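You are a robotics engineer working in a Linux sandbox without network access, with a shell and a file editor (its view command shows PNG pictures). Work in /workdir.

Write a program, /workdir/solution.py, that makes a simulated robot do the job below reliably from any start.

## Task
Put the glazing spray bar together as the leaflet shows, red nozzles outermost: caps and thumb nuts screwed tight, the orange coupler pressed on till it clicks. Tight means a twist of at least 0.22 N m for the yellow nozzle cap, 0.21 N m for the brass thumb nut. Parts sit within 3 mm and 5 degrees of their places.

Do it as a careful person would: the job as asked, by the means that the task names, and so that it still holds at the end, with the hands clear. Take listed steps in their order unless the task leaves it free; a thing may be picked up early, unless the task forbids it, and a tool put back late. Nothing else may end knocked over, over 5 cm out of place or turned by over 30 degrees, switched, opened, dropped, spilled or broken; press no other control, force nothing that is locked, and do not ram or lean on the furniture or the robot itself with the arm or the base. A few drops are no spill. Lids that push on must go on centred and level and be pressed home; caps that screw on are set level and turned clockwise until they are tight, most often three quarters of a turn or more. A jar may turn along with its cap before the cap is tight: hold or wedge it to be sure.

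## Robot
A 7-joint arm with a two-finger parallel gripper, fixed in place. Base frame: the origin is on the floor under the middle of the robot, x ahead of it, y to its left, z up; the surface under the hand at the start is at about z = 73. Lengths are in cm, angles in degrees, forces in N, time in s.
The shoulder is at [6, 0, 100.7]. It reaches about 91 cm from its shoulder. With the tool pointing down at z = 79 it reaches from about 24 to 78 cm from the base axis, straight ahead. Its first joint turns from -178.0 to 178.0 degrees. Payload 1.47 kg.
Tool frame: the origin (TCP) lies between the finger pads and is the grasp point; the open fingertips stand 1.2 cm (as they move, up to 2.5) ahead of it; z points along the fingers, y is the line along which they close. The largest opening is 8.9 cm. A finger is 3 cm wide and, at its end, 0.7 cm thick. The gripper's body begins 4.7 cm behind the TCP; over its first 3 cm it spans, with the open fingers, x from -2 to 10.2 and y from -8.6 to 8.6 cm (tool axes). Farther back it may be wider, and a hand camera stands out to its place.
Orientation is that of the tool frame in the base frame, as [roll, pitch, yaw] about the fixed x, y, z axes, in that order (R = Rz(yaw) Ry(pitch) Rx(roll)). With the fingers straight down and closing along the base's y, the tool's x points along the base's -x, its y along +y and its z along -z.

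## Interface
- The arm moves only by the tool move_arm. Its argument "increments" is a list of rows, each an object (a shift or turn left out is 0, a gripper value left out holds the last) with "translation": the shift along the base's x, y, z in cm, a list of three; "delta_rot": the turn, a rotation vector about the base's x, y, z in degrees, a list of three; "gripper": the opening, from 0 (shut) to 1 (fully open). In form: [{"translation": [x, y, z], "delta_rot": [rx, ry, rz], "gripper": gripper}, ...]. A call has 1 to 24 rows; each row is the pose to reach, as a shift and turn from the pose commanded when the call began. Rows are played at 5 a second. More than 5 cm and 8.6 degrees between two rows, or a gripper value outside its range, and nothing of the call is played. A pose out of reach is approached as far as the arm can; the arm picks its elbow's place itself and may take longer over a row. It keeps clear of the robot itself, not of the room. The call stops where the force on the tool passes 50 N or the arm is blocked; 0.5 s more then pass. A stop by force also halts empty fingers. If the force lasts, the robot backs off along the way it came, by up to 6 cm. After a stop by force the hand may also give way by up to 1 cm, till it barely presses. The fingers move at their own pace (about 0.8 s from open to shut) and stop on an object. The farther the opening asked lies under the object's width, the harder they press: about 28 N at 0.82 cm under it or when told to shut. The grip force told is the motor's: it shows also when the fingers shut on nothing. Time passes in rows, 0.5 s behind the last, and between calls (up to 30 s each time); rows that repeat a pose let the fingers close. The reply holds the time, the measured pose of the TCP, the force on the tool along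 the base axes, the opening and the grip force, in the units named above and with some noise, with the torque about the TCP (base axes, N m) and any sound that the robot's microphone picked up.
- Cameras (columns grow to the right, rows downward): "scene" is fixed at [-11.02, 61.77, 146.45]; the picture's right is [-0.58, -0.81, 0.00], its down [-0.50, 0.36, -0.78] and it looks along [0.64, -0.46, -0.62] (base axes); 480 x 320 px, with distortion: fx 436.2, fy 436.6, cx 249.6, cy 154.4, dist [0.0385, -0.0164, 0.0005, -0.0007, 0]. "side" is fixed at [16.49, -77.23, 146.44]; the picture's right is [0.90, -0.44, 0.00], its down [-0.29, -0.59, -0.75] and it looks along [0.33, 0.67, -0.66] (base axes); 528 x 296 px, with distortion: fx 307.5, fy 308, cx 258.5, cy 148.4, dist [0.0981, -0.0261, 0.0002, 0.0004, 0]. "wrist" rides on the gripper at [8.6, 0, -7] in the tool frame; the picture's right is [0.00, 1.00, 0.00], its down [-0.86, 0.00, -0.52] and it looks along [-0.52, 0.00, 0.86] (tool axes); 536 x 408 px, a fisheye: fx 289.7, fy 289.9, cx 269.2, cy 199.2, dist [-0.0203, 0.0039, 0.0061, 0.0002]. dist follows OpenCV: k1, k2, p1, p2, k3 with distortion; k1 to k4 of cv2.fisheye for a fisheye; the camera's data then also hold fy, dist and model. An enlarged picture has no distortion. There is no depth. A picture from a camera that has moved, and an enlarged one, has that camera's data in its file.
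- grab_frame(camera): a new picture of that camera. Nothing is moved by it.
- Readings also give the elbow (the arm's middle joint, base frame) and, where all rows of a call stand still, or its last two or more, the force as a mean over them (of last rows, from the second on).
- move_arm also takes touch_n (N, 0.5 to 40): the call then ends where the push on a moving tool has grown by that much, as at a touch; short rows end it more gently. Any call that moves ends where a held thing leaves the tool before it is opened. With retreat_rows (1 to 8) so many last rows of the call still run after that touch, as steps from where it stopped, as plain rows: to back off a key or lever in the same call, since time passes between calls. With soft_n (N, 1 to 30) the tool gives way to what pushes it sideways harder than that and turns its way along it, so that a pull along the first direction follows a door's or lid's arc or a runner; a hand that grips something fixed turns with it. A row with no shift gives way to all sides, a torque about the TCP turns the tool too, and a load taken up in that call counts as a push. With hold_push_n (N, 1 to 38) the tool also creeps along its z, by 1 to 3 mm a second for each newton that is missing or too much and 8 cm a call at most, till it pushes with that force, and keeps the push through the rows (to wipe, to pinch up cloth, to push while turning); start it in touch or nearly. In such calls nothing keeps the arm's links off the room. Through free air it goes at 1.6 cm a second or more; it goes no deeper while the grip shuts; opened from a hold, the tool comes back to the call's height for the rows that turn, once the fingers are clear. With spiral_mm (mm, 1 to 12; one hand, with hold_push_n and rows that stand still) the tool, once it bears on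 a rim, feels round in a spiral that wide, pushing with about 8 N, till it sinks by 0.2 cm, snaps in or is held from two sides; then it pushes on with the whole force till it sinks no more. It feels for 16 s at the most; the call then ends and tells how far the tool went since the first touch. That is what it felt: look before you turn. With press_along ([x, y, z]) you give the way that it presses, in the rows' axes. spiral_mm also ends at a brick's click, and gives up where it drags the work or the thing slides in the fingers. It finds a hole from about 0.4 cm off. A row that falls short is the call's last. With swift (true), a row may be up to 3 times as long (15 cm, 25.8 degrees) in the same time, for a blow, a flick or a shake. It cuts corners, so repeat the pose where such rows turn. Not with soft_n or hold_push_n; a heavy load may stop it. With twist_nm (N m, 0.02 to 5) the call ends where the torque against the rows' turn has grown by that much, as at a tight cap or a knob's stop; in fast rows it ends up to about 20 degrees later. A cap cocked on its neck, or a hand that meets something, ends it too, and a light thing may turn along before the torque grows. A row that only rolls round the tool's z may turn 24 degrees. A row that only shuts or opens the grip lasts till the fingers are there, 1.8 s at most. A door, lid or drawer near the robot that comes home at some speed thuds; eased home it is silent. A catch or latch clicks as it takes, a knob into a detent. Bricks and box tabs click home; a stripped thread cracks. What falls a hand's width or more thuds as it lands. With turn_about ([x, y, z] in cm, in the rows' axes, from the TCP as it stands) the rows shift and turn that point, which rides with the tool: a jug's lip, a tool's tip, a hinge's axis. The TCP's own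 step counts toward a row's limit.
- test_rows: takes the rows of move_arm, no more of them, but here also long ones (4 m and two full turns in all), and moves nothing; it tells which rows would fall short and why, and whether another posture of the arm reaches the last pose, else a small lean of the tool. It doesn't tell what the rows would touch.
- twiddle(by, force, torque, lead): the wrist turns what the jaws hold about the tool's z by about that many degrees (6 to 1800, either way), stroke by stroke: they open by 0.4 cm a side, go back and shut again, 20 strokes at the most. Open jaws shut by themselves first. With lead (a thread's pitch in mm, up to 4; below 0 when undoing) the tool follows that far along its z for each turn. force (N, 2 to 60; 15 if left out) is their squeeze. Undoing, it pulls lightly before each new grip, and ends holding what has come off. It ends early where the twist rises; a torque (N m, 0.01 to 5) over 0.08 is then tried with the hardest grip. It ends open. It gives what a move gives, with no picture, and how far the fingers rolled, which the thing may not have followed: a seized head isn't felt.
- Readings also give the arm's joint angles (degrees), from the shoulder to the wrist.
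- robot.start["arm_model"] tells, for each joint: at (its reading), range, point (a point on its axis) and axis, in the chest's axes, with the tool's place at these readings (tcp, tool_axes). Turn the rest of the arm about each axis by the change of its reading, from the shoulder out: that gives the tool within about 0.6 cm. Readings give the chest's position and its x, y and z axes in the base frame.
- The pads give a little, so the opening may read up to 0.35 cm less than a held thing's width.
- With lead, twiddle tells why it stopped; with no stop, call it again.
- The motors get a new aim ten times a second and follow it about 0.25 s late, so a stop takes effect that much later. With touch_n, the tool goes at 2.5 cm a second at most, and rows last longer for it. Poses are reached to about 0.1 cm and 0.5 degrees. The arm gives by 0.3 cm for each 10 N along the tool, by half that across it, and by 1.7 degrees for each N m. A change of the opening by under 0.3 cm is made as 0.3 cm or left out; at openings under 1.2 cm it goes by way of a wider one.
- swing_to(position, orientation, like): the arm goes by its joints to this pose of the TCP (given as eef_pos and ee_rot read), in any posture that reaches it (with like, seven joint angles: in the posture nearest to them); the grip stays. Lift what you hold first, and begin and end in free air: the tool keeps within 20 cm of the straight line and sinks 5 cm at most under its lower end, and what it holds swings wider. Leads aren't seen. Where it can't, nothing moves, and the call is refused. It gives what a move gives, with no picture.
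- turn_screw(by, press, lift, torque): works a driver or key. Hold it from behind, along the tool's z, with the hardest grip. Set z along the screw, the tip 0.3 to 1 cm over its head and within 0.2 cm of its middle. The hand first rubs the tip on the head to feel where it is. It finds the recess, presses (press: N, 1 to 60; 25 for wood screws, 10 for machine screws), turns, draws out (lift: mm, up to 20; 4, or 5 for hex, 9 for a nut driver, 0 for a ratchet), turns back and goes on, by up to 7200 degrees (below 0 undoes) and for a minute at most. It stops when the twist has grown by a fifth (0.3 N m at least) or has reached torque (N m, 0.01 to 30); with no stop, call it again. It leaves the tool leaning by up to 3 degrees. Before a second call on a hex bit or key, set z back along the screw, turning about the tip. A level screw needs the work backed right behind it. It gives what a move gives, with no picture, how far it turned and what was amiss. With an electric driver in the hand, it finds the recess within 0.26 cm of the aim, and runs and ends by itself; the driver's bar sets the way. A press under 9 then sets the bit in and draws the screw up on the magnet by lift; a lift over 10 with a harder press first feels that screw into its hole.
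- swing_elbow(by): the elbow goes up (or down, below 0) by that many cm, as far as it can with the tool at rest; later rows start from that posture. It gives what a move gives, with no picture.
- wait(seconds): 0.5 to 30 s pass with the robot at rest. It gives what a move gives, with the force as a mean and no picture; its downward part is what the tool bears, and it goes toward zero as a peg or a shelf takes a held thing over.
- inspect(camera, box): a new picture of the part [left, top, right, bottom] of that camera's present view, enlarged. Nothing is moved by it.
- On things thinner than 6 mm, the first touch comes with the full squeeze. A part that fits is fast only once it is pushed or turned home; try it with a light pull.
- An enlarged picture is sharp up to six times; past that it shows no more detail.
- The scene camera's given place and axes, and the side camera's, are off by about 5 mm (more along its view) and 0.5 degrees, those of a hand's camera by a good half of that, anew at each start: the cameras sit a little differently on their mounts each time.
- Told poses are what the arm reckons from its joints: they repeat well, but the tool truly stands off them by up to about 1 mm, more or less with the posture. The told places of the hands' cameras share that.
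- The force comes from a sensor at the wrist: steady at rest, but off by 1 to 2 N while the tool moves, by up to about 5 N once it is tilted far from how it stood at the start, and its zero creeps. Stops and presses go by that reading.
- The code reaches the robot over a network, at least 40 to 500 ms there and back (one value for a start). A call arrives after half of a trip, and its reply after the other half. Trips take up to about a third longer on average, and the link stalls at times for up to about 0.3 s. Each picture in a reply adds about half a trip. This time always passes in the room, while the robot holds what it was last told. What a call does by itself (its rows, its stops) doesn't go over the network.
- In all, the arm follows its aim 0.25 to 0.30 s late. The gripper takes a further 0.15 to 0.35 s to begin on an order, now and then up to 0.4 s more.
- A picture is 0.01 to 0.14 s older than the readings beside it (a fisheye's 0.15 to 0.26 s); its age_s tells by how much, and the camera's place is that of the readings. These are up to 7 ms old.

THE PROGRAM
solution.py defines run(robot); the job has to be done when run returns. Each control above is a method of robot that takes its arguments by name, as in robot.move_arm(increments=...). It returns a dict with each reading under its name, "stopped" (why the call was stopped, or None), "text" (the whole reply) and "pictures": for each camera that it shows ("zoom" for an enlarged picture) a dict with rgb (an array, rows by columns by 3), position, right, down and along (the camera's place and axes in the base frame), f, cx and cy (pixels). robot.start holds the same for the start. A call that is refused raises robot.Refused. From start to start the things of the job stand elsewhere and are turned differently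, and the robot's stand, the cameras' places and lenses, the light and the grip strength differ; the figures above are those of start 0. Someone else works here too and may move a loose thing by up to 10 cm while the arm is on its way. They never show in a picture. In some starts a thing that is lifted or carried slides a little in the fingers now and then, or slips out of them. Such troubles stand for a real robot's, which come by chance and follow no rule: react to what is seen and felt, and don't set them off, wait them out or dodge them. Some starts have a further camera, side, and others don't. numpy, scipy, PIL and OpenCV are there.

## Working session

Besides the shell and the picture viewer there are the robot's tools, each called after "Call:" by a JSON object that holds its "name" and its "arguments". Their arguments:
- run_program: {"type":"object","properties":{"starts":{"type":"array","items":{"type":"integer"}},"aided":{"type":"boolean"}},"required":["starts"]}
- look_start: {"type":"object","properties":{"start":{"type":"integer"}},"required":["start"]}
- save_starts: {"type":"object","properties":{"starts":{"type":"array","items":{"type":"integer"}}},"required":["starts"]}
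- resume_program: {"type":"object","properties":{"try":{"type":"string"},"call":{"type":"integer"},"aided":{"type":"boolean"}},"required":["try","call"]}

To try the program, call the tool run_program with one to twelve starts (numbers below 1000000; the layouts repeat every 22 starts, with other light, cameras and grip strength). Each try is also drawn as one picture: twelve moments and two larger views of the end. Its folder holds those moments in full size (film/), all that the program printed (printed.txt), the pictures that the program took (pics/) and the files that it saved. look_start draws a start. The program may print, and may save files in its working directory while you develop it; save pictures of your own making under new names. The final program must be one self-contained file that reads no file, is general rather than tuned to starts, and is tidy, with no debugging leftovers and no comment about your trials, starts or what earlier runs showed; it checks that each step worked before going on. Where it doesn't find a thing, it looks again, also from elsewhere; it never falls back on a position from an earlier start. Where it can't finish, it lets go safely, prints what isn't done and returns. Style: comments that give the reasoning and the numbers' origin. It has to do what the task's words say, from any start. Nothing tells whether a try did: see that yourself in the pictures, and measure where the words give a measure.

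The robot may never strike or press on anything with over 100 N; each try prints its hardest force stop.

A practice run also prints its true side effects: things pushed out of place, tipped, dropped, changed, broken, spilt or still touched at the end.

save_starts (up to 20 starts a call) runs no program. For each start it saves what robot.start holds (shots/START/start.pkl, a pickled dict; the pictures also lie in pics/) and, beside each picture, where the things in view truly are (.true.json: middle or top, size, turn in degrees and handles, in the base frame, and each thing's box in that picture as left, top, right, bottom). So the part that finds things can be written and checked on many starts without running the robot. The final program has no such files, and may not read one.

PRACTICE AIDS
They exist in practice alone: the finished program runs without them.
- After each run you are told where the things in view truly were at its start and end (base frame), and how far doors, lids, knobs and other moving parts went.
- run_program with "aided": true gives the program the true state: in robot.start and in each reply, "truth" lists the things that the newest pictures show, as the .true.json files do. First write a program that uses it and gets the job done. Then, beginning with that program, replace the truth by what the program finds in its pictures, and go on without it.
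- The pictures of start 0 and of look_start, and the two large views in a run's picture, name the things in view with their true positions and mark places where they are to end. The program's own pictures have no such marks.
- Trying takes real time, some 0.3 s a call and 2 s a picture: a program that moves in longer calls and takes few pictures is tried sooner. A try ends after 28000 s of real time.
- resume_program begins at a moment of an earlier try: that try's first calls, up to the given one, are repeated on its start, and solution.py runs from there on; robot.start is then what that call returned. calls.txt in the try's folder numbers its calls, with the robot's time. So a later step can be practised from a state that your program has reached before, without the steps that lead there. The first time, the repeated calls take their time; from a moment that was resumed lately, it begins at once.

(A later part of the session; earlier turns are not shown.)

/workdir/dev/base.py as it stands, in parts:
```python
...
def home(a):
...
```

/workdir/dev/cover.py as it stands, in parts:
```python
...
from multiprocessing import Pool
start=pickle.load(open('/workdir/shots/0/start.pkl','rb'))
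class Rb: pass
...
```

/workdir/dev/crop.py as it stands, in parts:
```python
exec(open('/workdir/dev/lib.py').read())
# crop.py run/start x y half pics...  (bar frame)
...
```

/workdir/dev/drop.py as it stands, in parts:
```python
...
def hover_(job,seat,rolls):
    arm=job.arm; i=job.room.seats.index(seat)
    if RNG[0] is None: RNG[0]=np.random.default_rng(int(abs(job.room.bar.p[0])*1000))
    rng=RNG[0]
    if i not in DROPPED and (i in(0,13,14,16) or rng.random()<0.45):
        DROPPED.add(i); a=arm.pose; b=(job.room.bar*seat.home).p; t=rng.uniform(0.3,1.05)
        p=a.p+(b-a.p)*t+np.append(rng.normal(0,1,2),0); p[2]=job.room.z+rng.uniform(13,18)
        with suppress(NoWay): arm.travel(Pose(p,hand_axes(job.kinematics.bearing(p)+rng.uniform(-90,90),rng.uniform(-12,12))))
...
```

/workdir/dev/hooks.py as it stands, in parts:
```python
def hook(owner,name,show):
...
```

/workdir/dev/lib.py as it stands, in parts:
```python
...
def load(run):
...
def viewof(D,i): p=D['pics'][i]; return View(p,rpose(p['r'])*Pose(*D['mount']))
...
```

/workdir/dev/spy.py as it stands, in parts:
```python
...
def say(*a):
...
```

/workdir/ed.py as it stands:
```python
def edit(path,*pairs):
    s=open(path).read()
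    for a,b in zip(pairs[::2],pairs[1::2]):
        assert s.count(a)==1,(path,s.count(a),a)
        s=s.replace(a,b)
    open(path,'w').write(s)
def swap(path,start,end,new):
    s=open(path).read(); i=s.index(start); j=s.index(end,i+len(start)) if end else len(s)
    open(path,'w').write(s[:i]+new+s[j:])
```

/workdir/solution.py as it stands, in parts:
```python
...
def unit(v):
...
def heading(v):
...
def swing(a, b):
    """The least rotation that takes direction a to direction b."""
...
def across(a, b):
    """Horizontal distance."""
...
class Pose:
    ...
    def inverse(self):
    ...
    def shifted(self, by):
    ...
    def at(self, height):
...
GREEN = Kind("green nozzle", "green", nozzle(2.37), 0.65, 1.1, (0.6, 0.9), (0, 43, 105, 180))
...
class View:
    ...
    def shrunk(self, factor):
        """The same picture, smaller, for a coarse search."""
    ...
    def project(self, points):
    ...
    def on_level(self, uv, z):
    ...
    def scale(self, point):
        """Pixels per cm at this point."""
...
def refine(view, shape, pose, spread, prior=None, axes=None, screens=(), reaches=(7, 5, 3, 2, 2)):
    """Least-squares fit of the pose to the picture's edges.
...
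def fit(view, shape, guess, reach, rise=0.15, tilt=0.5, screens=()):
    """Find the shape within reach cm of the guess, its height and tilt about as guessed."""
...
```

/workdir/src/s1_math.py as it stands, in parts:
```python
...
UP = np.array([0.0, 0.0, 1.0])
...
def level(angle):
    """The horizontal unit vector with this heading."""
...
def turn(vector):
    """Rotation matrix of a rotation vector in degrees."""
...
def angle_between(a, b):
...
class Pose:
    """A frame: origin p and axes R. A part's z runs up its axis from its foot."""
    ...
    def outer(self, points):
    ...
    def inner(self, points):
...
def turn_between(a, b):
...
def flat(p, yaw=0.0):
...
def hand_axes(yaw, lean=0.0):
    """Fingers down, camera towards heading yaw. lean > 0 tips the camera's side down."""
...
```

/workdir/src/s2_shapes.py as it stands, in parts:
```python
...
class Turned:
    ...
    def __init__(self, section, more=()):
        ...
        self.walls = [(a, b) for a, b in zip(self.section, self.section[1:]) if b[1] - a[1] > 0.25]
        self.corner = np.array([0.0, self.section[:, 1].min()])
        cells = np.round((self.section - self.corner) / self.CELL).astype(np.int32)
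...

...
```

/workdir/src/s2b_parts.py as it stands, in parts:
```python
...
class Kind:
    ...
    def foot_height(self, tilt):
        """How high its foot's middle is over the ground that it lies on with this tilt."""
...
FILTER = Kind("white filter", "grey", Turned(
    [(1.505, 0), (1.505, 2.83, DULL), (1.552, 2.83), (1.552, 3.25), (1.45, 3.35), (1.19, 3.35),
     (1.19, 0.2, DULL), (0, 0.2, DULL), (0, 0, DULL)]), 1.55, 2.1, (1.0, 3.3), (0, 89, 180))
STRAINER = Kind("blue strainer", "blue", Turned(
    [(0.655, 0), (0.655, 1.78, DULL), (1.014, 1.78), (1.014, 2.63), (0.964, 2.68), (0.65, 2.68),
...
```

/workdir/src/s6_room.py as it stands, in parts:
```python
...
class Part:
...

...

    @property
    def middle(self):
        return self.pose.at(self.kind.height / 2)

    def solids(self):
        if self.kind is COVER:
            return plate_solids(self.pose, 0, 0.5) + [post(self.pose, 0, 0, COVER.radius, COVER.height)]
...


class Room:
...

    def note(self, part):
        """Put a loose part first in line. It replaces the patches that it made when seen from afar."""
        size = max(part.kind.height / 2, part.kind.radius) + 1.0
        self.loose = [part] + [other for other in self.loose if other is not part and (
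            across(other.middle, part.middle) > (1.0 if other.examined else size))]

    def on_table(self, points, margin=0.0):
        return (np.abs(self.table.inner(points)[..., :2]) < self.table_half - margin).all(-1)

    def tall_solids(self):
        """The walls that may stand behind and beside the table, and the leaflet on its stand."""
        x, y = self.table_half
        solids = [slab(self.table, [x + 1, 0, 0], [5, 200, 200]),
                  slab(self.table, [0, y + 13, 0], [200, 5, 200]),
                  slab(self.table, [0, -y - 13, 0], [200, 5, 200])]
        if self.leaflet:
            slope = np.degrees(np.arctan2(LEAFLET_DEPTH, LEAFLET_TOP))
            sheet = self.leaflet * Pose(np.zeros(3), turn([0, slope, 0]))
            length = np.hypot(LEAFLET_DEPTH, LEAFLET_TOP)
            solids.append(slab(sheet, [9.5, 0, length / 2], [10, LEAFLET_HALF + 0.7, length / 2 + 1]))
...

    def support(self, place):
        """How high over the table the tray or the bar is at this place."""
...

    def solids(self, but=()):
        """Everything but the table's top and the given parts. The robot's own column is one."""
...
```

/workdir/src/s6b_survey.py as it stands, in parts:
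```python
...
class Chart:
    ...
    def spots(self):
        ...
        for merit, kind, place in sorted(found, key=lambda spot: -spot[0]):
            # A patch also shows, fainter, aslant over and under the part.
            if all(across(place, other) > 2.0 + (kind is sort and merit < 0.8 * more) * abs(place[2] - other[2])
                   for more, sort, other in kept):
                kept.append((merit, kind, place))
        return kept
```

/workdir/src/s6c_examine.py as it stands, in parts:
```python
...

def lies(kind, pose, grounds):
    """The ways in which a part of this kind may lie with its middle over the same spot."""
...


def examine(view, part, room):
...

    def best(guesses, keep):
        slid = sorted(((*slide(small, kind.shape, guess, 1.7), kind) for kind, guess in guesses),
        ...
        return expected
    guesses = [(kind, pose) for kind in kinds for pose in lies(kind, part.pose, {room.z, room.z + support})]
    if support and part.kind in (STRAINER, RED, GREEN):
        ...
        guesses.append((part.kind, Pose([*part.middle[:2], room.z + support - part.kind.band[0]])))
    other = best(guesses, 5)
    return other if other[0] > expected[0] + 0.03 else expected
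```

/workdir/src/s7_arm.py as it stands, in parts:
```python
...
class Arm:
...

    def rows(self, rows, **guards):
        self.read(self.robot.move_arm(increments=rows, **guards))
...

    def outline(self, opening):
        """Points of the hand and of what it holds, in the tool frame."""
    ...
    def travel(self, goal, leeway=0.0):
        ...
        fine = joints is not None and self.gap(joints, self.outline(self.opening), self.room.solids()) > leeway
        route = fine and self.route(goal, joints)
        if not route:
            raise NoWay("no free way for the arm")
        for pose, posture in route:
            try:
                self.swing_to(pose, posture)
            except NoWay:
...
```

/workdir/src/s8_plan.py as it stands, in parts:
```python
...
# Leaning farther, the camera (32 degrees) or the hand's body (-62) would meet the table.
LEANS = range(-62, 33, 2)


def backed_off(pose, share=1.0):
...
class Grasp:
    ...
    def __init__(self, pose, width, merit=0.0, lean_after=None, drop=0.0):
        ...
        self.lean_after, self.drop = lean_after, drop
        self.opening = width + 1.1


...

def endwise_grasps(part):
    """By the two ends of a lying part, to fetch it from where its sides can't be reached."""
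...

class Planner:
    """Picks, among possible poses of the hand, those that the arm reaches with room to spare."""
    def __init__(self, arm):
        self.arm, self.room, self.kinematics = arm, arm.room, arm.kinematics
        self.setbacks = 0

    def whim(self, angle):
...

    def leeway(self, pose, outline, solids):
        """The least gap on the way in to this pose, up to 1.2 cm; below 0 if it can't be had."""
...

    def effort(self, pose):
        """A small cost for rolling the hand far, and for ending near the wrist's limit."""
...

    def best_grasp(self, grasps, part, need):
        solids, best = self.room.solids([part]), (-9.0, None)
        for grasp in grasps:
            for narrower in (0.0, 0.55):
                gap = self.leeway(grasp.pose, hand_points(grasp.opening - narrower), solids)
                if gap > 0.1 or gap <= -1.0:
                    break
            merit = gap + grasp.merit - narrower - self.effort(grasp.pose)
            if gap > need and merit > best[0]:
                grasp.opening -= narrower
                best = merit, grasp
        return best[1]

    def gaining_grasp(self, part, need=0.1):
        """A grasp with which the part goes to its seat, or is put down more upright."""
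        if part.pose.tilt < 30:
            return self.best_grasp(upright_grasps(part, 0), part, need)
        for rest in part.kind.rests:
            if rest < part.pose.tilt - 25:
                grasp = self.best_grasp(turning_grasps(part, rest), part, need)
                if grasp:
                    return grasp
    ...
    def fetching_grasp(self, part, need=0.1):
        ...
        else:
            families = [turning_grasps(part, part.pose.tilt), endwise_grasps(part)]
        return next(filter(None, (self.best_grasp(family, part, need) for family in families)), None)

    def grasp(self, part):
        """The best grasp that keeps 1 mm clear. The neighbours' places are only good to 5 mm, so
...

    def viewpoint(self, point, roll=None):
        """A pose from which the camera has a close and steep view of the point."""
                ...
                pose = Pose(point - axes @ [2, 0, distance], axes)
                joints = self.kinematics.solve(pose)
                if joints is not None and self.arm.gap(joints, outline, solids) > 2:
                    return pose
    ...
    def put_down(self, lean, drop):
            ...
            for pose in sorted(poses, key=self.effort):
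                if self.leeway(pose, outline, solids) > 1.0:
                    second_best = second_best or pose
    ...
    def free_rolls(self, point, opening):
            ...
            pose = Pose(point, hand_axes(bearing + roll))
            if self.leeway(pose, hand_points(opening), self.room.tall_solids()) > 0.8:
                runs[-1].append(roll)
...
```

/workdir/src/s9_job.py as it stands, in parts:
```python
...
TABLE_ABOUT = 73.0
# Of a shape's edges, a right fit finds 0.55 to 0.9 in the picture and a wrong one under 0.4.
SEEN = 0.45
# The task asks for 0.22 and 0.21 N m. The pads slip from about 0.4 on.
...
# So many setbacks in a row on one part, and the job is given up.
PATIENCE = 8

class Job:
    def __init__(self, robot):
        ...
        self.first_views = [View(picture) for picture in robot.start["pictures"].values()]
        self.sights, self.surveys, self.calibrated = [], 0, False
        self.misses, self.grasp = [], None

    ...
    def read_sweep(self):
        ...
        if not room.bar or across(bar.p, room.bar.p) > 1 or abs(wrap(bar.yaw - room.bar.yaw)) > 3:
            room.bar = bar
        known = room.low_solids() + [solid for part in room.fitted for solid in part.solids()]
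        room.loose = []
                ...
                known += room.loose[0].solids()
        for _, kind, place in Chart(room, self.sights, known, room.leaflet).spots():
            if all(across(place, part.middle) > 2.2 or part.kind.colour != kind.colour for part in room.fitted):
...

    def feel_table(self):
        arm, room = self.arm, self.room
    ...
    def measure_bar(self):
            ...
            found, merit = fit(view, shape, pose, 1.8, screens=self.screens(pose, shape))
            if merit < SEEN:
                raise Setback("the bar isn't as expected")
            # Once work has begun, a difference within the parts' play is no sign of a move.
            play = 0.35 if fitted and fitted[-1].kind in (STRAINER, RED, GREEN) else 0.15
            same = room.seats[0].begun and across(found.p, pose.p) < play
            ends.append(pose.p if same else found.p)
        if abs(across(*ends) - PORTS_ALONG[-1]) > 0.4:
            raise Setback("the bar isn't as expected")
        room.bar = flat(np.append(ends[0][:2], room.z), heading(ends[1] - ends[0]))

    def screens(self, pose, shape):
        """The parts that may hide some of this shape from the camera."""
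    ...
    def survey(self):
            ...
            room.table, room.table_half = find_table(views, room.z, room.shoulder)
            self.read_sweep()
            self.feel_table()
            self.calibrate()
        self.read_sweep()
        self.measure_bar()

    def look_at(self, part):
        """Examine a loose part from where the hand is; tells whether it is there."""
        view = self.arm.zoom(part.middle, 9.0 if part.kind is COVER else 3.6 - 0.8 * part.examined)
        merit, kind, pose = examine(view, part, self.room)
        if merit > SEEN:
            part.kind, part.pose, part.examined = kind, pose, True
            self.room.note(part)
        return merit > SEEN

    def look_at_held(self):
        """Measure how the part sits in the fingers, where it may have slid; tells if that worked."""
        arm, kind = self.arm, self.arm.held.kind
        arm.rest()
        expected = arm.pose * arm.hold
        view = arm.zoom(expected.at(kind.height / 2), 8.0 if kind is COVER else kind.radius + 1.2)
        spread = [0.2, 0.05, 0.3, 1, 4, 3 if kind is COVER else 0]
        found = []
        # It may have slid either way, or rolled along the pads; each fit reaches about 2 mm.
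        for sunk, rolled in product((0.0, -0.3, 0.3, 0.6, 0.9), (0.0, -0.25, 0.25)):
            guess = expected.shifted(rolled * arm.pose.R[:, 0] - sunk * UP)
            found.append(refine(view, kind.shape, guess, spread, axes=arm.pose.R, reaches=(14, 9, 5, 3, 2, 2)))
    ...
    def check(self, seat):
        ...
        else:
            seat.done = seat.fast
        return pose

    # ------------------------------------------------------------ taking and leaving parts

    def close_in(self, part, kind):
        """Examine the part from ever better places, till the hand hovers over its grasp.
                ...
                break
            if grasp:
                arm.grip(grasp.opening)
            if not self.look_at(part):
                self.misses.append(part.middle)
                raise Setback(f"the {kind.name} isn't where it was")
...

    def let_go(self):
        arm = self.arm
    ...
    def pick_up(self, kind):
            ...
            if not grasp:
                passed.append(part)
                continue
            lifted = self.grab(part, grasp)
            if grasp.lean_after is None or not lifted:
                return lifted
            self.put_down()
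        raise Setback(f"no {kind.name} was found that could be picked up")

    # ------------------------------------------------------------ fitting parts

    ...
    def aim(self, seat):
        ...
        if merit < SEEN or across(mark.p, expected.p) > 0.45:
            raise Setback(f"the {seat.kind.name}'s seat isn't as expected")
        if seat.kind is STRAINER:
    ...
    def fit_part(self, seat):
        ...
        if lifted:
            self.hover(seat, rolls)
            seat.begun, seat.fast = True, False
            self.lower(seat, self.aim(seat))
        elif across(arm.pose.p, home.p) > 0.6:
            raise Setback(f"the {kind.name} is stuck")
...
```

```bash
cd /workdir && cat > tmp/a.py <<'EOF'
exec(open('dev/lib.py').read())
D=load('019_start0'); start=pickle.load(open('runs/006_start0/start.pkl','rb')) if 0 else pickle.load(open('shots/0/start.pkl','rb'))
class Rb: pass
rb=Rb(); rb.start=start; job=Job(rb); room=job.room; arm=job.arm; K=job.kinematics
room.table=Pose(*D['table']); room.table_half=D['half']; room.bar=Pose(*D['bar']); room.tray=Pose(*D['tray']); room.leaflet=Pose(*D['leaflet'])
pose=Pose([39.23,15.61,80.24],hand_axes(20,-58.9)); j=K.solve(pose); print(j.round(), K.limits.T)
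arm.pose,arm.joints,arm.opening=pose,j,3.08
goal=Pose([41.6,16.4,82],hand_axes(20,0)); gj=K.solve(goal); print(gj.round())
out=arm.outline(3.08); sol=room.solids()
print('gaps',arm.gap(j,out,sol),arm.links_gap(j))
for st in arm.stations(pose):
    sj=K.solve(st,3); print(st.p.round(),round(st.tilt),None if sj is None else (sj.round(),[round(arm.gap(q,out,sol),1) for q in np.linspace(j,sj,10)]))
print(arm.route(goal,gj))
EOF
python3 tmp/a.py; grep -n "^ *73[4-9]" runs/019_start0/calls.txt | cut -c1-200 | head -3
```

```text
[ 32.  40.   0. 171.  10. -89.   6.] [[-175. -116. -175.   -3. -175.  -95. -175.]
 [ 175.  118.  175.  181.  175.  178.  175.]]
[ 25.   0.   0. 144.  -0.  36.   5.]
gaps 4.721644215968453 7.5515805730868095
[39. 16. 91.] 121 None
[39. 16. 95.] 121 None
[37. 14. 92.] 121 None
[37. 14. 95.] 180 (array([ 25., -24.,   0., 143.,  -0.,  61.,   5.]), [np.float64(4.7), np.float64(2.9), np.float64(2.0), np.float64(2.2), np.float64(3.2), np.float64(5.2), np.float64(7.9), np.float64(11.3), np.float64(15.2), np.float64(19.5)])
[ 37.  14. 109.] 180 (array([ 25., -27.,   0., 122.,  -0.,  84.,   5.]), [np.float64(4.7), np.float64(2.8), np.float64(2.4), np.float64(3.6), np.float64(6.4), np.float64(9.6), np.float64(13.2), np.float64(17.9), np.float64(24.3), np.float64(22.3)])
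[(<__main__.Pose object at 0x7f5610bc5e50>, array([ 2.51715550e+01, -2.43236040e+01,  0.00000000e+00,  1.43440357e+02,
       -7.10966907e-04,  6.08817253e+01,  5.16198988e+00])), (<__main__.Pose object at 0x7f5610bc3ad0>, array([ 2.47437427e+01,  1.67337851e-01,  0.00000000e+00,  1.44191302e+02,
       -1.72208880e-03,  3.56378487e+01,  4.73522472e+00]))]
734:734 1220.5 s move_arm
735:735 1222.1 s move_arm
736:736 1224.8 s move_arm
```

```bash
cd /workdir && cp -r src src_bak5 && python3 - <<'EOF'
from ed import *
edit('src/s2_shapes.py','''        self.corner = np.array([0.0, self.section[:, 1].min()])''','''        self.skin = np.array([radius * level(angle) + height * UP
                              for a, b in zip(self.section, self.section[1:])
                              for radius, height in np.linspace(a, b, int(np.linalg.norm(b - a) / 0.3) + 2)
                              for angle in range(0, 360, 12)])
        self.corner = np.array([0.0, self.section[:, 1].min()])''')
swap('src/s8_plan.py','def endwise_grasps(part):','class Planner:','''def pinching_grasps(part):
    """From any side and with any bit of the pads, to fetch a part from a tight place. The pads
    go just so low that, less a rim of 3 mm, they span the part's width to within 1.5 mm."""
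    skin = part.skin - part.middle
    for yaw, lean in ALL_ROUND:
        axes = hand_axes(yaw, lean)
        x, y, z = (skin @ axes).T
        for aside in (0.0, -1.2, 1.2):
            beside = np.flatnonzero(np.abs(x - aside) < PAD_HALF - 0.3)
            beside = beside[np.argsort(z[beside])]
            spanned = np.maximum.accumulate(y[beside]) - np.minimum.accumulate(y[beside])
            enough = beside[spanned > np.ptp(y) - 0.15]
            if len(enough):
                place = [aside, (y.min() + y.max()) / 2, z[enough[0]] + 0.5 - fingertip(np.ptp(y))]
                pose = Pose(part.middle + axes @ place, axes)
                # Squeezed aslant, the part turns in the fingers.
                slant = abs(np.sin(2 * np.arccos(axes[:, 1] @ part.pose.axis)))
                yield Grasp(pose, np.ptp(y), -0.01 * abs(lean) - 0.2 * abs(aside) - 0.4 * slant, lean)


def pressing_grasps(part):
    """With the shut fingertips on the part's top, to drag it to where the fingers go round it."""
    top = part.skin[part.skin[:, 2] > part.skin[:, 2].max() - 0.03].mean(0)
    for yaw, lean in ALL_ROUND:
        axes = hand_axes(yaw, lean)
        for x, y in product([PAD_HALF * np.sign(lean)] if lean else (0.0, -1.1, 1.1), (0.0, -0.4, 0.4)):
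            pose = Pose(top - axes @ [x, y, fingertip(0)], axes)
            yield Grasp(pose, 0.0, -0.01 * abs(lean) - 0.2 * abs(x) - 0.5 * abs(y))


''')
edit('src/s8_plan.py','''LEANS = range(-62, 33, 2)
''','''LEANS = range(-62, 33, 2)
ALL_ROUND = list(product(range(0, 360, 15), (0, -15, 15, -30, 30, -45, -60)))
''','''        self.opening = width + 1.1
''','''        self.opening = width + 1.1 if width else 0.0
''')
swap('src/s8_plan.py','    def leeway(','    def effort(','''    def leeway(self, pose, outline, solids, need=0.0):
        """The least gap on the way in to this pose, up to 1.2 cm; -1 if it isn't over need."""
        gap = 1.2 if pose.outer(outline)[:, 2].min() > self.room.z + 0.1 else -1.0
        for share in (0, 0.25, 0.55, 1):
            if gap > need:
                gap = min(gap, distances(backed_off(pose, share).outer(outline), solids).min())
        for share in (1, 0):
            joints = self.kinematics.solve(backed_off(pose, share)) if gap > need else None
            gap = -1.0 if joints is None else min(gap, self.arm.links_gap(joints))
        return gap if gap > need else -1.0

''')
swap('src/s8_plan.py','    def best_grasp(','    def gaining_grasp(','''    def best_grasp(self, grasps, part, need):
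        """The roomiest and easiest of these grasps that isn't like one that has failed."""
        solids = [solid for solid in self.room.solids([part]) if distances(part.middle[None], [solid]) < 22]
        best = -9.0, None
        for grasp in grasps:
            merit = grasp.merit - self.effort(grasp.pose)
            if merit + 1.2 < best[0] or any(np.linalg.norm(pose.p - grasp.pose.p) < 1.5
                                            and turn_between(pose, grasp.pose) < 35 for pose in self.failed):
                continue
            # Where it is tight, the fingers open less wide.
            for narrower in (0.0, 0.55) if grasp.width else (0.0,):
                opening = grasp.opening - narrower
                gap = self.leeway(grasp.pose, hand_points(opening), solids, need)
                if gap > need and gap + merit - narrower > best[0]:
                    best = gap + merit - narrower, copy(grasp)
                    best[1].opening = opening
                if gap > 0.1:
                    break
        return best[1]

''')
edit('src/s8_plan.py','''            families = [turning_grasps(part, part.pose.tilt), endwise_grasps(part)]
''','''            families = [turning_grasps(part, part.pose.tilt)]
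        if part.kind is not COVER:
            families.append(pinching_grasps(part))
''','''        self.setbacks = 0
''','''        self.setbacks, self.failed = 0, []
''','''                if self.leeway(pose, outline, solids) > 1.0:''','''                if self.leeway(pose, outline, solids, 1.0) > 0:''',
'''self.room.tall_solids()) > 0.8:''','''self.room.tall_solids(), 0.8) > 0:''')
edit('src/s6_room.py','''    def solids(self):
        if self.kind is COVER:''','''    @property
    def skin(self):
        return self.pose.outer(self.kind.shape.skin)

    def solids(self):
        if self.kind is COVER:''')
EOF
cat > dev/near.py <<'EOF'
exec(open('/workdir/dev/lib.py').read())
from multiprocessing import Pool
from collections import Counter
start=pickle.load(open('/workdir/shots/0/start.pkl','rb'))
class Rb: pass
rb=Rb(); rb.start=start
job=Job(rb); room=job.room; room.table=flat([70,0,73.0]); room.table_half=np.array([50,65.]); KS=[FILTER,STRAINER,RED,CAP,NUT,COUPLER]
def scene(seed):
    rng=np.random.default_rng(seed); kind=KS[seed%6]; yaw=90+rng.uniform(-25,25)+180*rng.integers(2)
    room.bar=flat(np.array([rng.uniform(48,66),rng.uniform(-8,8),73.0])-14*level(yaw),yaw)
    first=[s.kind for s in room.seats].index(kind)
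    for i,s in enumerate(room.seats): s.done=i<first+(rng.integers(3) if kind in(STRAINER,CAP) else 0)
    tilt=rng.choice(kind.rests,p=np.array([1 if t in(0,180) else 4 for t in kind.rests])/sum(1 if t in(0,180) else 4 for t in kind.rests))
    axes=turn(UP*rng.uniform(0,360))@turn([0,tilt,0]); sol=room.low_solids()
    tgt=room.bar.outer([rng.choice([rng.uniform(-2,31),rng.uniform(-1,5),rng.uniform(25,30)]),0,0]); a=rng.uniform(0,360)
    for d in np.arange(45,0,-0.05):
        foot=tgt+d*level(a); foot[2]=73+kind.foot_height(tilt); part=Part(kind,Pose(foot,axes))
        if distances(foot[None],sol)[0]<6 and distances(part.skin[::3],sol).min()<0.05: break
    room.loose=[part]; return part
def one(seed):
    part=scene(seed); P=job.planner; t=time.time()
    r=('gain' if P.gaining_grasp(part) else 'fetch' if P.fetching_grasp(part) else 'tight' if P.fetching_grasp(part,-0.2) else '')
    d='drag' if P.best_grasp(pressing_grasps(part),part,0.1) else ''
    return part.kind.name,r,d,round(time.time()-t,1),room.bar.inner(part.middle).round(1).tolist(),round(part.pose.tilt),seed
if __name__=='__main__':
    with Pool() as P: R=P.map(one,range(int(sys.argv[1])))
    print(Counter((r[1],r[2]) for r in R)); print('time',np.percentile([r[3] for r in R],[50,90,100]))
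    for r in R:
        if not r[1]: print(r)
EOF
time OMP_NUM_THREADS=1 OPENBLAS_NUM_THREADS=1 python3 dev/near.py 120
```

```text
Counter({('fetch', 'drag'): 70, ('gain', 'drag'): 21, ('tight', 'drag'): 11, ('fetch', ''): 6, ('', 'drag'): 5, ('gain', ''): 3, ('tight', ''): 2, ('', ''): 2})
time [0.8 1.7 4.5]
('red nozzle', '', 'drag', 1.1, [3.6, -3.0, 0.9], 109, 14)
('blue strainer', '', 'drag', 0.9, [12.6, -3.1, 1.0], 90, 31)
('orange coupler', '', 'drag', 4.5, [6.0, 3.1, 2.1], 0, 35)
('blue strainer', '', '', 1.9, [2.0, 2.9, 1.3], 0, 55)
('brass nut', '', 'drag', 1.8, [3.0, 2.9, 1.5], 90, 64)
('blue strainer', '', '', 1.2, [14.9, -3.2, 1.0], 90, 91)
('blue strainer', '', 'drag', 0.8, [26.0, -3.3, 0.9], 79, 115)
real	1m1.172s
user	1m57.413s
sys	0m2.577s
```

```bash
cd /workdir && python3 - <<'EOF'
from ed import *
swap('src/s8_plan.py','def pinching_grasps(part):','def pressing_grasps(part):','''def pinching_grasps(part):
    """From any side and with any bit of the pads, to fetch a part from a tight place. The pads
    go just so low that, less a rim of 3 mm, they span what lies between them to within 1.5 mm."""
    skin = part.skin - part.middle
    for yaw, lean in ALL_ROUND:
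        axes = hand_axes(yaw, lean)
        x, y, z = (skin @ axes)[np.argsort(skin @ axes[:, 2])].T
        # Squeezed aslant, the part turns in the fingers.
        slant = abs(np.sin(2 * np.radians(angle_between(axes[:, 1], part.pose.axis))))
        for aside in (0.0, -0.6, 0.6, -1.2, 1.2):
            between, well_in = (np.abs(x - aside) < PAD_HALF - rim for rim in (0.0, 0.3))
            spanned = np.maximum.accumulate(y[well_in]) - np.minimum.accumulate(y[well_in])
            depths = z[well_in][spanned > np.ptp(y[between]) - 0.15]
            if len(depths):
                place = [aside, (y.min() + y.max()) / 2, depths[0] + 0.5 - fingertip(np.ptp(y))]
                merit = -0.01 * abs(lean) - 0.2 * abs(aside) - 0.4 * slant * (1 + abs(aside))
                yield Grasp(Pose(part.middle + axes @ place, axes), np.ptp(y), merit, lean)


''')
EOF
time OMP_NUM_THREADS=1 OPENBLAS_NUM_THREADS=1 python3 dev/near.py 120; grep -h " examine" runs/01[78]_start*/log.txt | python3 -c "
import sys,re,numpy as np,collections
R=collections.defaultdict(list)
for l in sys.stdin:
    m=re.search(r'-> (.*?) \[.* t([\d.]+) y.*\] m ([\d.]+)',l); R[(m[1],'up' if float(m[2])<20 else 'ly')].append(float(m[3]))
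for k,v in sorted(R.items()): print(k,len(v),np.sort(v)[:9].round(2).tolist())"
```

```text
Counter({('fetch', 'drag'): 74, ('gain', 'drag'): 21, ('tight', 'drag'): 8, ('fetch', ''): 7, ('', 'drag'): 4, ('gain', ''): 3, ('tight', ''): 2, ('', ''): 1})
time [0.9 2.2 5.9]
('red nozzle', '', 'drag', 1.9, [3.6, -3.0, 0.9], 109, 14)
('orange coupler', '', 'drag', 5.9, [6.0, 3.1, 2.1], 0, 35)
('blue strainer', '', '', 2.2, [2.0, 2.9, 1.3], 0, 55)
('brass nut', '', 'drag', 2.7, [3.0, 2.9, 1.5], 90, 64)
('blue strainer', '', 'drag', 1.0, [26.0, -3.3, 0.9], 79, 115)
('blue strainer', 'ly') 5 [0.7, 0.74, 0.76, 0.79, 0.81]
('blue strainer', 'up') 76 [0.01, 0.79, 0.8, 0.8, 0.8, 0.8, 0.8, 0.8, 0.8]
('brass nut', 'up') 60 [0.78, 0.78, 0.79, 0.79, 0.79, 0.79, 0.8, 0.8, 0.8]
('cover', 'up') 20 [0.78, 0.81, 0.82, 0.83, 0.83, 0.83, 0.83, 0.83, 0.84]
('green nozzle', 'up') 33 [0.52, 0.53, 0.69, 0.7, 0.7, 0.8, 0.83, 0.83, 0.85]
('orange coupler', 'ly') 46 [0.2, 0.54, 0.74, 0.77, 0.77, 0.78, 0.78, 0.79, 0.79]
('orange coupler', 'up') 16 [0.09, 0.14, 0.75, 0.75, 0.75, 0.76, 0.76, 0.76, 0.76]
('red nozzle', 'up') 35 [0.46, 0.8, 0.81, 0.82, 0.82, 0.83, 0.84, 0.84, 0.84]
('white filter', 'ly') 1 [0.1]
('white filter', 'up') 15 [0.73, 0.77, 0.78, 0.78, 0.8, 0.81, 0.81, 0.81, 0.81]
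('yellow cap', 'up') 76 [0.04, 0.78, 0.78, 0.8, 0.8, 0.8, 0.8, 0.8, 0.81]
real	1m12.006s
user	2m18.811s
sys	0m1.415s
```

```bash
cd /workdir && python3 - <<'EOF'
from ed import *
# ---- room
swap('src/s6_room.py','    def note(self, part):','    def on_table(','''    def note(self, part):
        """Put a loose part first in line. It replaces the patches that it made when seen from afar."""
        size = max(part.kind.height / 2, part.kind.radius) + 1.0

        def same(other):
            if other.examined:
                return across(other.middle, part.middle) < 1.0
            alike = other.kind.colour in (part.kind.colour, "grey")
            return across(other.middle, part.middle) < (size if alike else size - 0.7)

        self.loose = [part] + [other for other in self.loose if not same(other)]

    def forget_fitted(self):
        """What shows on a filled seat is no loose part."""
        self.loose = [part for part in self.loose if all(
            across(part.middle, other.middle) > 2.2 or part.kind.colour != other.kind.colour
            for other in self.fitted)]

''')
edit('src/s6_room.py','''    def support(self, place):''','''    def in_sight(self, point, eye):
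        """Whether the view of a part at this point passes the bar and what is on it by 6 mm."""
        ray = point + np.arange(2.0, 10.0, 0.5)[:, None] * unit(eye - point)
        solids = self.low_solids() + [solid for part in self.fitted for solid in part.solids()]
        return distances(ray, solids).min() > 0.6

    def support(self, place):''')
edit('src/s6b_survey.py','''            # A patch also shows, fainter, aslant over and under the part.
            if all(across(place, other) > 2.0 + (kind is sort and merit < 0.8 * more) * abs(place[2] - other[2])
                   for more, sort, other in kept):
                kept.append((merit, kind, place))
''','''            for more, sort, other in kept:
                # A patch also shows, fainter, aslant over and under the part.
                aslant = abs(place[2] - other[2]) if kind is sort and merit < 0.8 * more else 0.0
                if across(place, other) < (2.0 + aslant if kind in (sort, FILTER) else 1.5):
                    break
            else:
                kept.append((merit, kind, place))
''')
# ---- examine
swap('src/s6c_examine.py','def lies(','    def best(guesses','''def patch_middle(view, mask, part):
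    """The middle of the patch of colour nearest to where the part is believed to be."""
    uv, pixels = view.project(part.middle), np.argwhere(mask)[:, ::-1]
    size = (max(part.kind.radius, part.kind.height / 2) + 0.8) * view.scale(part.middle)
    for _ in range(4):
        near = pixels[np.linalg.norm(pixels - uv, axis=1) < size]
        uv = near.mean(0) if len(near) > 100 else uv
    return uv


def lies(kind, view, uv, ground):
    """The ways in which a part of this kind may lie on the ground with its middle at this pixel."""
    for tilt in kind.rests:
        for yaw in range(0, 360, 360 if tilt in (0, 180) else 15):
            axes = turn(UP * yaw) @ turn([0, tilt, 0])
            half = axes[:, 2] * kind.height / 2
            yield Pose(view.on_level(uv, ground + kind.foot_height(tilt) + half[2]) - half, axes)


def examine(view, part, room):
    """What the part is and how it lies: (merit, kind, pose)."""
    masks = colour_masks(view, room.tone)
    kinds = (CAP, NUT) if part.kind.colour == "yellow" else (part.kind,)
    supports = {room.support(part.middle + off * level(angle)) for off in (0, 1) for angle in range(0, 360, 90)}
    small = view.shrunk(min(1.0, 20.0 / view.scale(part.middle)))

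    def settle(kind, guess, picture, reaches):
        free = 0.6 if guess.p[2] > room.z + kind.foot_height(guess.tilt) + 0.4 else 0.15
        lying = 8 if 5 < guess.tilt < 175 or kind is COVER else 0
        pose, merit = refine(picture, kind.shape, guess, [2, 2, free, 4, 4, lying], reaches=reaches)
        return merit * min(1.0, 0.3 + 1.5 * colour_share(view, masks, kind, pose)), kind, pose

''')
swap('src/s6c_examine.py','    guesses = [(kind, pose) for kind in kinds for pose in lies','    other = best(','''    # The bar is as grey as the filter, and would draw its patch aside.
    uv = view.project(part.middle) if part.kind is FILTER else patch_middle(view, masks[part.kind.colour], part)
    guesses = [(kind, pose) for kind in kinds for support in supports | {0.0}
               for pose in lies(kind, view, uv, room.z + support)]
    if max(supports) and part.kind in (STRAINER, RED, GREEN):
        # It may hang in a hole, by its head or flange.
        guesses.append((part.kind, Pose([*part.middle[:2], room.z + max(supports) - part.kind.band[0]])))
''')
# ---- arm
edit('src/s7_arm.py','''        route = fine and self.route(goal, joints)
''','''        route = fine and self.route(goal, joints)
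        if fine and not route and self.pose.tilt < 165:
            # Out of a deep lean the joints' way dips towards the table; a straight way doesn't.
            self.line(Pose(self.pose.p + 6 * UP, swing(self.pose.axis, -UP) @ self.pose.R), touch_n=8)
            route = self.route(goal, joints)
''')
# ---- planner
swap('src/s8_plan.py','    def grasp(self, part):','    def viewpoint(','''    def grasp(self, part, need=0.1):
        return self.gaining_grasp(part, need) or self.fetching_grasp(part, need)

    def pressing_grasp(self, part):
        """A grasp to drag the part with, unless it may be standing in a hole."""
        if part.pose.tilt < 30 and self.room.support(part.middle):
            return None
        return self.best_grasp(pressing_grasps(part), part, 0.1)

    def drag(self, part):
        """The level shift that takes the pressed part into the open and keeps the hand clear."""
        solids, hand = self.room.solids([part]), self.arm.pose.outer(hand_points(0))
        # A part that lies on something doesn't count that as in its way.
        skin = part.skin[part.skin[:, 2] > part.skin[:, 2].min() + 0.6][::4]

        def merit(shift):
            gaps = [min(distances(skin + share * shift, solids).min(), 2.0)
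                    + 3 * min(distances(hand + share * shift, solids).min(), 0.3) for share in (0.2, 0.5, 1)]
            return sum(gaps) - 9 * (not self.room.on_table(part.middle + shift, 4))

        return max((4.0 * level(angle) for angle in range(0, 360, 15)), key=merit)

''')
edit('src/s8_plan.py','''                joints = self.kinematics.solve(pose)
                if joints is not None and self.arm.gap(joints, outline, solids) > 2:''','''                joints = self.kinematics.solve(pose) if self.arm.sees(point, pose) else None
                if joints is not None and self.arm.gap(joints, outline, solids) > 2:''')
edit('src/s7_arm.py','''    def rows(self, rows, **guards):''','''    def sees(self, point, pose):
        return self.room.in_sight(point, (pose * self.mount).p)

    def rows(self, rows, **guards):''')
# ---- job
J='src/s9_job.py'
edit(J,'''# Of a shape's edges, a right fit finds 0.55 to 0.9 in the picture and a wrong one under 0.4.
SEEN = 0.45''','''# Of a shape's edges, a right fit finds 0.7 to 0.9 in the picture, or from 0.45 up where
# something hides it in part. A wrong one stays under about 0.4.
SEEN, SURE = 0.45, 0.62''','PATIENCE = 8','PATIENCE = 12',
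'''        self.sights, self.surveys, self.calibrated = [], 0, False
''','''        self.sights, self.surveys = [], 0
        self.calibrated = self.bar_measured = False
''','''            room.bar = bar
''','''            room.bar, self.bar_measured = bar, False
''')
swap(J,'        for _, kind, place in Chart(room, self.sights, known, room.leaflet).spots():','    def feel_table(','''        spots = Chart(room, self.sights, known, room.leaflet).spots()
        # Places that came to nothing before are tried later.
        spots.sort(key=lambda spot: -spot[0] * 0.6 ** sum(across(spot[2], place) < 2 for place in self.misses))
        room.loose += [room.guess(kind, place) for _, kind, place in spots]
        room.forget_fitted()

''')
edit('src/s6_room.py','''    def solids(self, but=()):''','''    def guess(self, kind, place):
        """A part that is taken to stand at this place."""
        return Part(kind, Pose(np.append(place[:2], self.z + self.support(place))), False)

    def solids(self, but=()):''')
edit(J,'''            if merit < SEEN:
                raise Setback("the bar isn't as expected")
            # Once work has begun, a difference within the parts' play is no sign of a move.
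            play = 0.35 if fitted and fitted[-1].kind in (STRAINER, RED, GREEN) else 0.15
            same = room.seats[0].begun and across(found.p, pose.p) < play
''','''            if merit < SEEN and not self.bar_measured:
                raise Setback("the bar isn't as expected")
            # A fallen part may hide the end, and a difference within the parts' play is no
            # sign of a move either.
            play = 0.35 if fitted and fitted[-1].kind in (STRAINER, RED, GREEN) else 0.15
            same = self.bar_measured and (merit < SEEN or across(found.p, pose.p) < play)
''','''heading(ends[1] - ends[0]))
''','''heading(ends[1] - ends[0]))
        self.bar_measured = True
''')
swap(J,'''        self.read_sweep()
        self.measure_bar()
''','    def look_at_held(','''        self.read_sweep()
        self.measure_bar()
        if self.planner.setbacks % 4 == 3 and not room.seats[0].done:
            # Grey on grey, a filter that fell on or beside the housing doesn't show on the chart.
            for x, y in product((0, -3.4, 3.4), (-1.7, 1.7, -5.1, 5.1)):
                if self.look_at(room.guess(FILTER, room.bar.outer([x, y, 0])), (0,)):
                    break

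    def look_at(self, part, rolls=(None, 100, -100)):
        """Examine a loose part with the hand at these rolls (None: from where it is), as long as
        there is doubt. Tells whether the part is there."""
        arm, best = self.arm, (0.0,)
        for roll in rolls:
            with suppress(NoWay):
                if roll is not None or not arm.sees(part.middle, arm.pose):
                    arm.travel(self.planner.viewpoint(part.middle, roll))
                view = arm.zoom(part.middle, 9.0 if part.kind is COVER else 3.6 - 0.8 * part.examined)
                best = max(best, examine(view, part, self.room), key=lambda found: found[0])
            if best[0] > SURE:
                break
        if best[0] > SEEN:
            part.kind, part.pose, part.examined = *best[1:], True
            self.room.note(part)
        return best[0] > SEEN

''')
edit(J,'''            seat.done = seat.fast
        return pose''','''            seat.done = seat.fast
        self.room.forget_fitted()
        return pose''')
swap(J,'    def close_in(','    def let_go(','''    def choose_grasp(self, part):
        """A grasp that keeps 1 mm clear, else one that is worth a gentle try, else a drag.
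        Where a grasp has just failed, the drag comes first."""
        room, planner = self.room, self.planner
        failures = sum(across(pose.p, part.middle) < 4 for pose in planner.failed)
        grasp = part.examined and failures % 2 and planner.pressing_grasp(part) or planner.grasp(part)
        if grasp or not part.examined:
            return grasp
        # What seems to be in the way may be smaller than was allowed for, or a mere reflection.
        for other in [other for other in room.loose if across(other.middle, part.middle) < 6]:
            if other in room.loose and not other.examined and not self.look_at(other, (0, 120)):
                room.loose.remove(other)
        room.note(part)
        return (planner.grasp(part) or planner.grasp(part, -0.2) or planner.pressing_grasp(part)
                or planner.grasp(part, -0.5))

    def close_in(self, part, kind):
        """Examine the part from ever better places, till the hand hovers over its grasp.
        Returns None if it is of another kind, or if there is no grasp."""
        arm = self.arm
        for looks in range(4):
            grasp = self.choose_grasp(part)
            if looks and not grasp:
                break
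            hover = backed_off(grasp.pose) if grasp else self.planner.viewpoint(part.middle)
            if looks and np.linalg.norm(hover.p - arm.pose.p) < 1.5 and turn_between(hover, arm.pose) < 16:
                break
            arm.travel(hover)
            if looks == 3 or looks and not (grasp.width and arm.sees(part.middle, arm.pose)):
                break
            if grasp and grasp.width:
                arm.grip(grasp.opening)
            if not self.look_at(part):
                self.misses.append(part.middle)
                raise Setback(f"the {kind.name} isn't where it was")
            if part.kind is not kind:
                return None
        return grasp

    def reach_in(self, grasp, beyond=0.0):
        """From the hover to the grasp's pose, or that far under it, gently; tells how far off it ended."""
        arm = self.arm
        if abs(arm.opening - grasp.opening) > 0.25:
            arm.grip(grasp.opening)
        if arm.line(backed_off(grasp.pose, 0.7), touch_n=4):
            arm.line(grasp.pose.shifted(-beyond * UP), 0.4, touch_n=3)
        return np.linalg.norm(arm.pose.p - grasp.pose.p)

    def grab(self, part, grasp):
        """Take hold of the part and lift it; tells whether it came."""
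        arm = self.arm
        self.planner.failed.append(grasp.pose)
        if self.reach_in(grasp) > 0.3:
            raise Setback(f"the fingers met something on their way to the {part.kind.name}")
        arm.grip(0)
        # A part that is only to be put down again may turn in the fingers.
        if arm.opening < 0.7 or abs(arm.opening - grasp.width) > (0.45 if grasp.lean_after is None else 1.3):
            raise Setback(f"the fingers missed the {part.kind.name}")
        self.room.loose.remove(part)
        self.grasp = grasp
        arm.held, arm.held_width, arm.hold = part, arm.opening, arm.pose.inverse() * part.pose
        # The fingers have centred it between them.
        arm.hold.p[1] -= arm.hold.at(part.kind.height / 2)[1]
        lifted = self.lift()
        if lifted:
            self.planner.failed.pop()
        return lifted

    def drag(self, part, grasp):
        """Press the shut fingertips on the part, with some 6 N, and draw it into the open."""
        arm = self.arm
        self.planner.failed.append(grasp.pose)
        if self.reach_in(grasp, 0.3) > 0.7:
            raise Setback(f"the fingers met something on their way to the {part.kind.name}")
        shift = self.planner.drag(part)
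        arm.line(arm.pose.shifted(-0.12 * UP))
        arm.line(arm.pose.shifted(shift), 0.3, touch_n=12)
        arm.line(backed_off(arm.pose), 1.0, touch_n=10)
        arm.grip(2 * part.kind.radius + 2)
        # A part that rolls goes half as far as the fingers, one that slides all the way.
        part.pose, part.examined = part.pose.shifted(0.75 * shift), False

    def lift(self):
        """Up, gently at first: a part that is fast to the bar mustn't take the bar along.
        From under the flange, the way out is the way in."""
        arm = self.arm
        way = unit(backed_off(arm.pose).p - arm.pose.p) if across(arm.pose.p, self.room.bar.p) < 10 else UP
        return arm.line(arm.pose.shifted(1.0 * way), 0.25, touch_n=6) and arm.line(
            arm.pose.shifted(4.0 * way), 0.5, touch_n=6)

''')
edit(J,'''                passed.append(part)
                continue
            lifted = self.grab(part, grasp)
            if grasp.lean_after is None or not lifted:
                return lifted
            self.put_down()
''','''                passed.append(part)
            elif not grasp.width:
                self.drag(part, grasp)
            else:
                lifted = self.grab(part, grasp)
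                if grasp.lean_after is None or not lifted:
                    return lifted
                self.put_down()
''','''            raise Setback(f"the {seat.kind.name}'s seat isn't as expected")''','''            if seat.under:
                # Something may have knocked that part off; it is checked again.
                seat.under.done = False
            raise Setback(f"the {seat.kind.name}'s seat isn't as expected")''',
'''            self.hover(seat, rolls)
            seat.begun, seat.fast = True, False
''','''            seat.begun, seat.fast = True, False
            self.hover(seat, rolls)
''')
EOF
python3 build.py && python3 -m pyflakes solution.py; grep -n "def same" -B4 -A9 src/s6_room.py | head -5
cat > tmp/a.py <<'EOF'
exec(open('dev/lib.py').read())
KN={k.name:k for k in(FILTER,STRAINER,RED,GREEN,CAP,COVER,NUT,COUPLER)}
import random; random.seed(1)
tot=0;t0=time.time()
for run in ('019_start5','019_start1','019_start6','019_start8','018_start9','018_start2'):
    D=load(run); room=Room(D['shoulder']); room.table=Pose(*D['table']); room.table_half=D['half']; room.tone=D['tone']; room.bar=Pose(*D['bar']); room.tray=D['tray'] and Pose(*D['tray'])
    for i,p in enumerate(D['pics']):
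        if 'kind0' in p and (p['merit']<0.72 or Pose(*p['pose']).tilt>20 and not p['examined']):
            m,k,po=examine(viewof(D,i),Part(KN[p['kind0']],Pose(*p['guess']),p['examined']),room); tot+=1
            if abs(m-p['merit'])>0.08 and max(m,p['merit'])>0.4 or (k.name!=p['shape'] and m>0.4): print(run,i,p['shape'],round(p['merit'],2),round(Pose(*p['pose']).tilt),'->',k.name,round(m,2),round(po.tilt),room.bar.inner(po.p).round(1))
    # filter fitted to the empty housing
    for i,p in enumerate(D['pics'][:60]):
        if p['tag']=='measure_bar' and p.get('shape')=='housing' and i<20:
            v=viewof(D,i); home=room.bar*room.seats[0].home
            print('  empty housing',[round(fit(v,FILTER.shape,home.shifted(h*UP),0.4,0.25,3)[1],2) for h in(0,0.6,1.3)])
print(tot,time.time()-t0)
EOF
OMP_NUM_THREADS=1 python3 tmp/a.py
```

```text
2015 lines
135-    def note(self, part):
136-        """Put a loose part first in line. It replaces the patches that it made when seen from afar."""
137-        size = max(part.kind.height / 2, part.kind.radius) + 1.0
138-
139:        def same(other):
019_start5 177 blue strainer 0.62 78 -> blue strainer 0.82 0 [ 8.4 -0.1  5.1]
  empty housing [0.25, 0.19, 0.2]
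019_start1 42 white filter 0.59 91 -> white filter 0.68 91 [12.  18.4  1.6]
019_start1 108 blue strainer 0.3 3 -> blue strainer 0.43 92 [-4.3 -4.6  1.1]
019_start1 177 blue strainer 0.25 3 -> blue strainer 0.44 165 [-10.6  -0.5   2.6]
019_start1 199 blue strainer 0.53 93 -> blue strainer 0.8 78 [ 2.1 -4.5  0.7]
019_start1 201 blue strainer 0.39 94 -> blue strainer 0.53 176 [-6.8 -3.1  2.7]
019_start1 212 blue strainer 0.45 88 -> blue strainer 0.75 78 [ 2.1 -4.5  0.7]
019_start1 235 blue strainer 0.4 79 -> blue strainer 0.5 86 [ 3.8 -6.5  7. ]
019_start1 246 blue strainer 0.42 79 -> blue strainer 0.52 86 [ 3.8 -6.5  6.8]
  empty housing [0.24, 0.19, 0.2]
019_start6 144 blue strainer 0.49 96 -> blue strainer 0.83 0 [21.5 -0.1  5.2]
019_start6 167 blue strainer 0.46 95 -> blue strainer 0.83 0 [21.5 -0.1  5.1]
019_start6 188 blue strainer 0.47 90 -> blue strainer 0.8 0 [21.5 -0.1  5.2]
019_start6 221 blue strainer 0.52 180 -> blue strainer 0.83 0 [21.5 -0.1  5.1]
  empty housing [0.28, 0.22, 0.22]
019_start8 148 blue strainer 0.52 91 -> blue strainer 0.75 0 [14.9  0.1  5.2]
  empty housing [0.25, 0.25, 0.23]
  empty housing [0.27, 0.25, 0.24]
  empty housing [0.25, 0.22, 0.21]
95 66.3522036075592
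python3.13: No module named pyflakes
```

```bash
cd /workdir && python3 - <<'EOF'
from ed import *
J='src/s9_job.py'
edit('src/s7_arm.py','''    def outline(self, opening):''','''    def open_to(self, opening):
        """The robot makes no change of under 3 mm."""
        if abs(self.opening - opening) > 0.25:
            self.grip(opening)

    def outline(self, opening):''')
edit(J,'''            arm.travel(hover)
            if looks == 3 or''','''            if grasp:
                arm.open_to(min(arm.opening, grasp.opening))
            arm.travel(hover)
            if looks == 3 or''','''            if grasp and grasp.width:
                arm.grip(grasp.opening)
''','''            if grasp:
                arm.open_to(grasp.opening)
''','''        if abs(arm.opening - grasp.opening) > 0.25:
            arm.grip(grasp.opening)
        if arm.line(backed_off(grasp.pose, 0.7)''','''        arm.open_to(grasp.opening)
        if arm.line(backed_off(grasp.pose, 0.7)''')
edit('dev/drop.py','int(abs(job.room.bar.p[0])*1000))','int(abs(job.room.bar.p[0])*1000)+7)','rng.uniform(13,18)','rng.uniform(12,17)','rng.uniform(0.3,1.05)','rng.uniform(0.45,1.02)')
open('dev/hooks.py','a').write('''hook(Job,'drag',lambda a,r,t:say(' DRAGGED',a[1].kind.name,a[2].pose,'to',a[0].room.bar.inner(a[1].middle)))
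hook(Job,'choose_grasp',lambda a,r,t:a[1].examined and say(' choose',a[1].kind.name,a[0].room.bar.inner(a[1].middle),round(a[1].pose.tilt),r and (r.pose.p.round(1).tolist(),round(r.pose.tilt),round(r.pose.yaw),round(r.width,1),round(r.opening,1),r.lean_after,round(r.merit,2)),f'{t:.1f}s'))
''')
EOF
python3 build.py dev/spy.py dev/hooks.py dev/drop.py dev/full.py && python3 -c "import solution"; rm -f log.txt
```

```text
2122 lines
```

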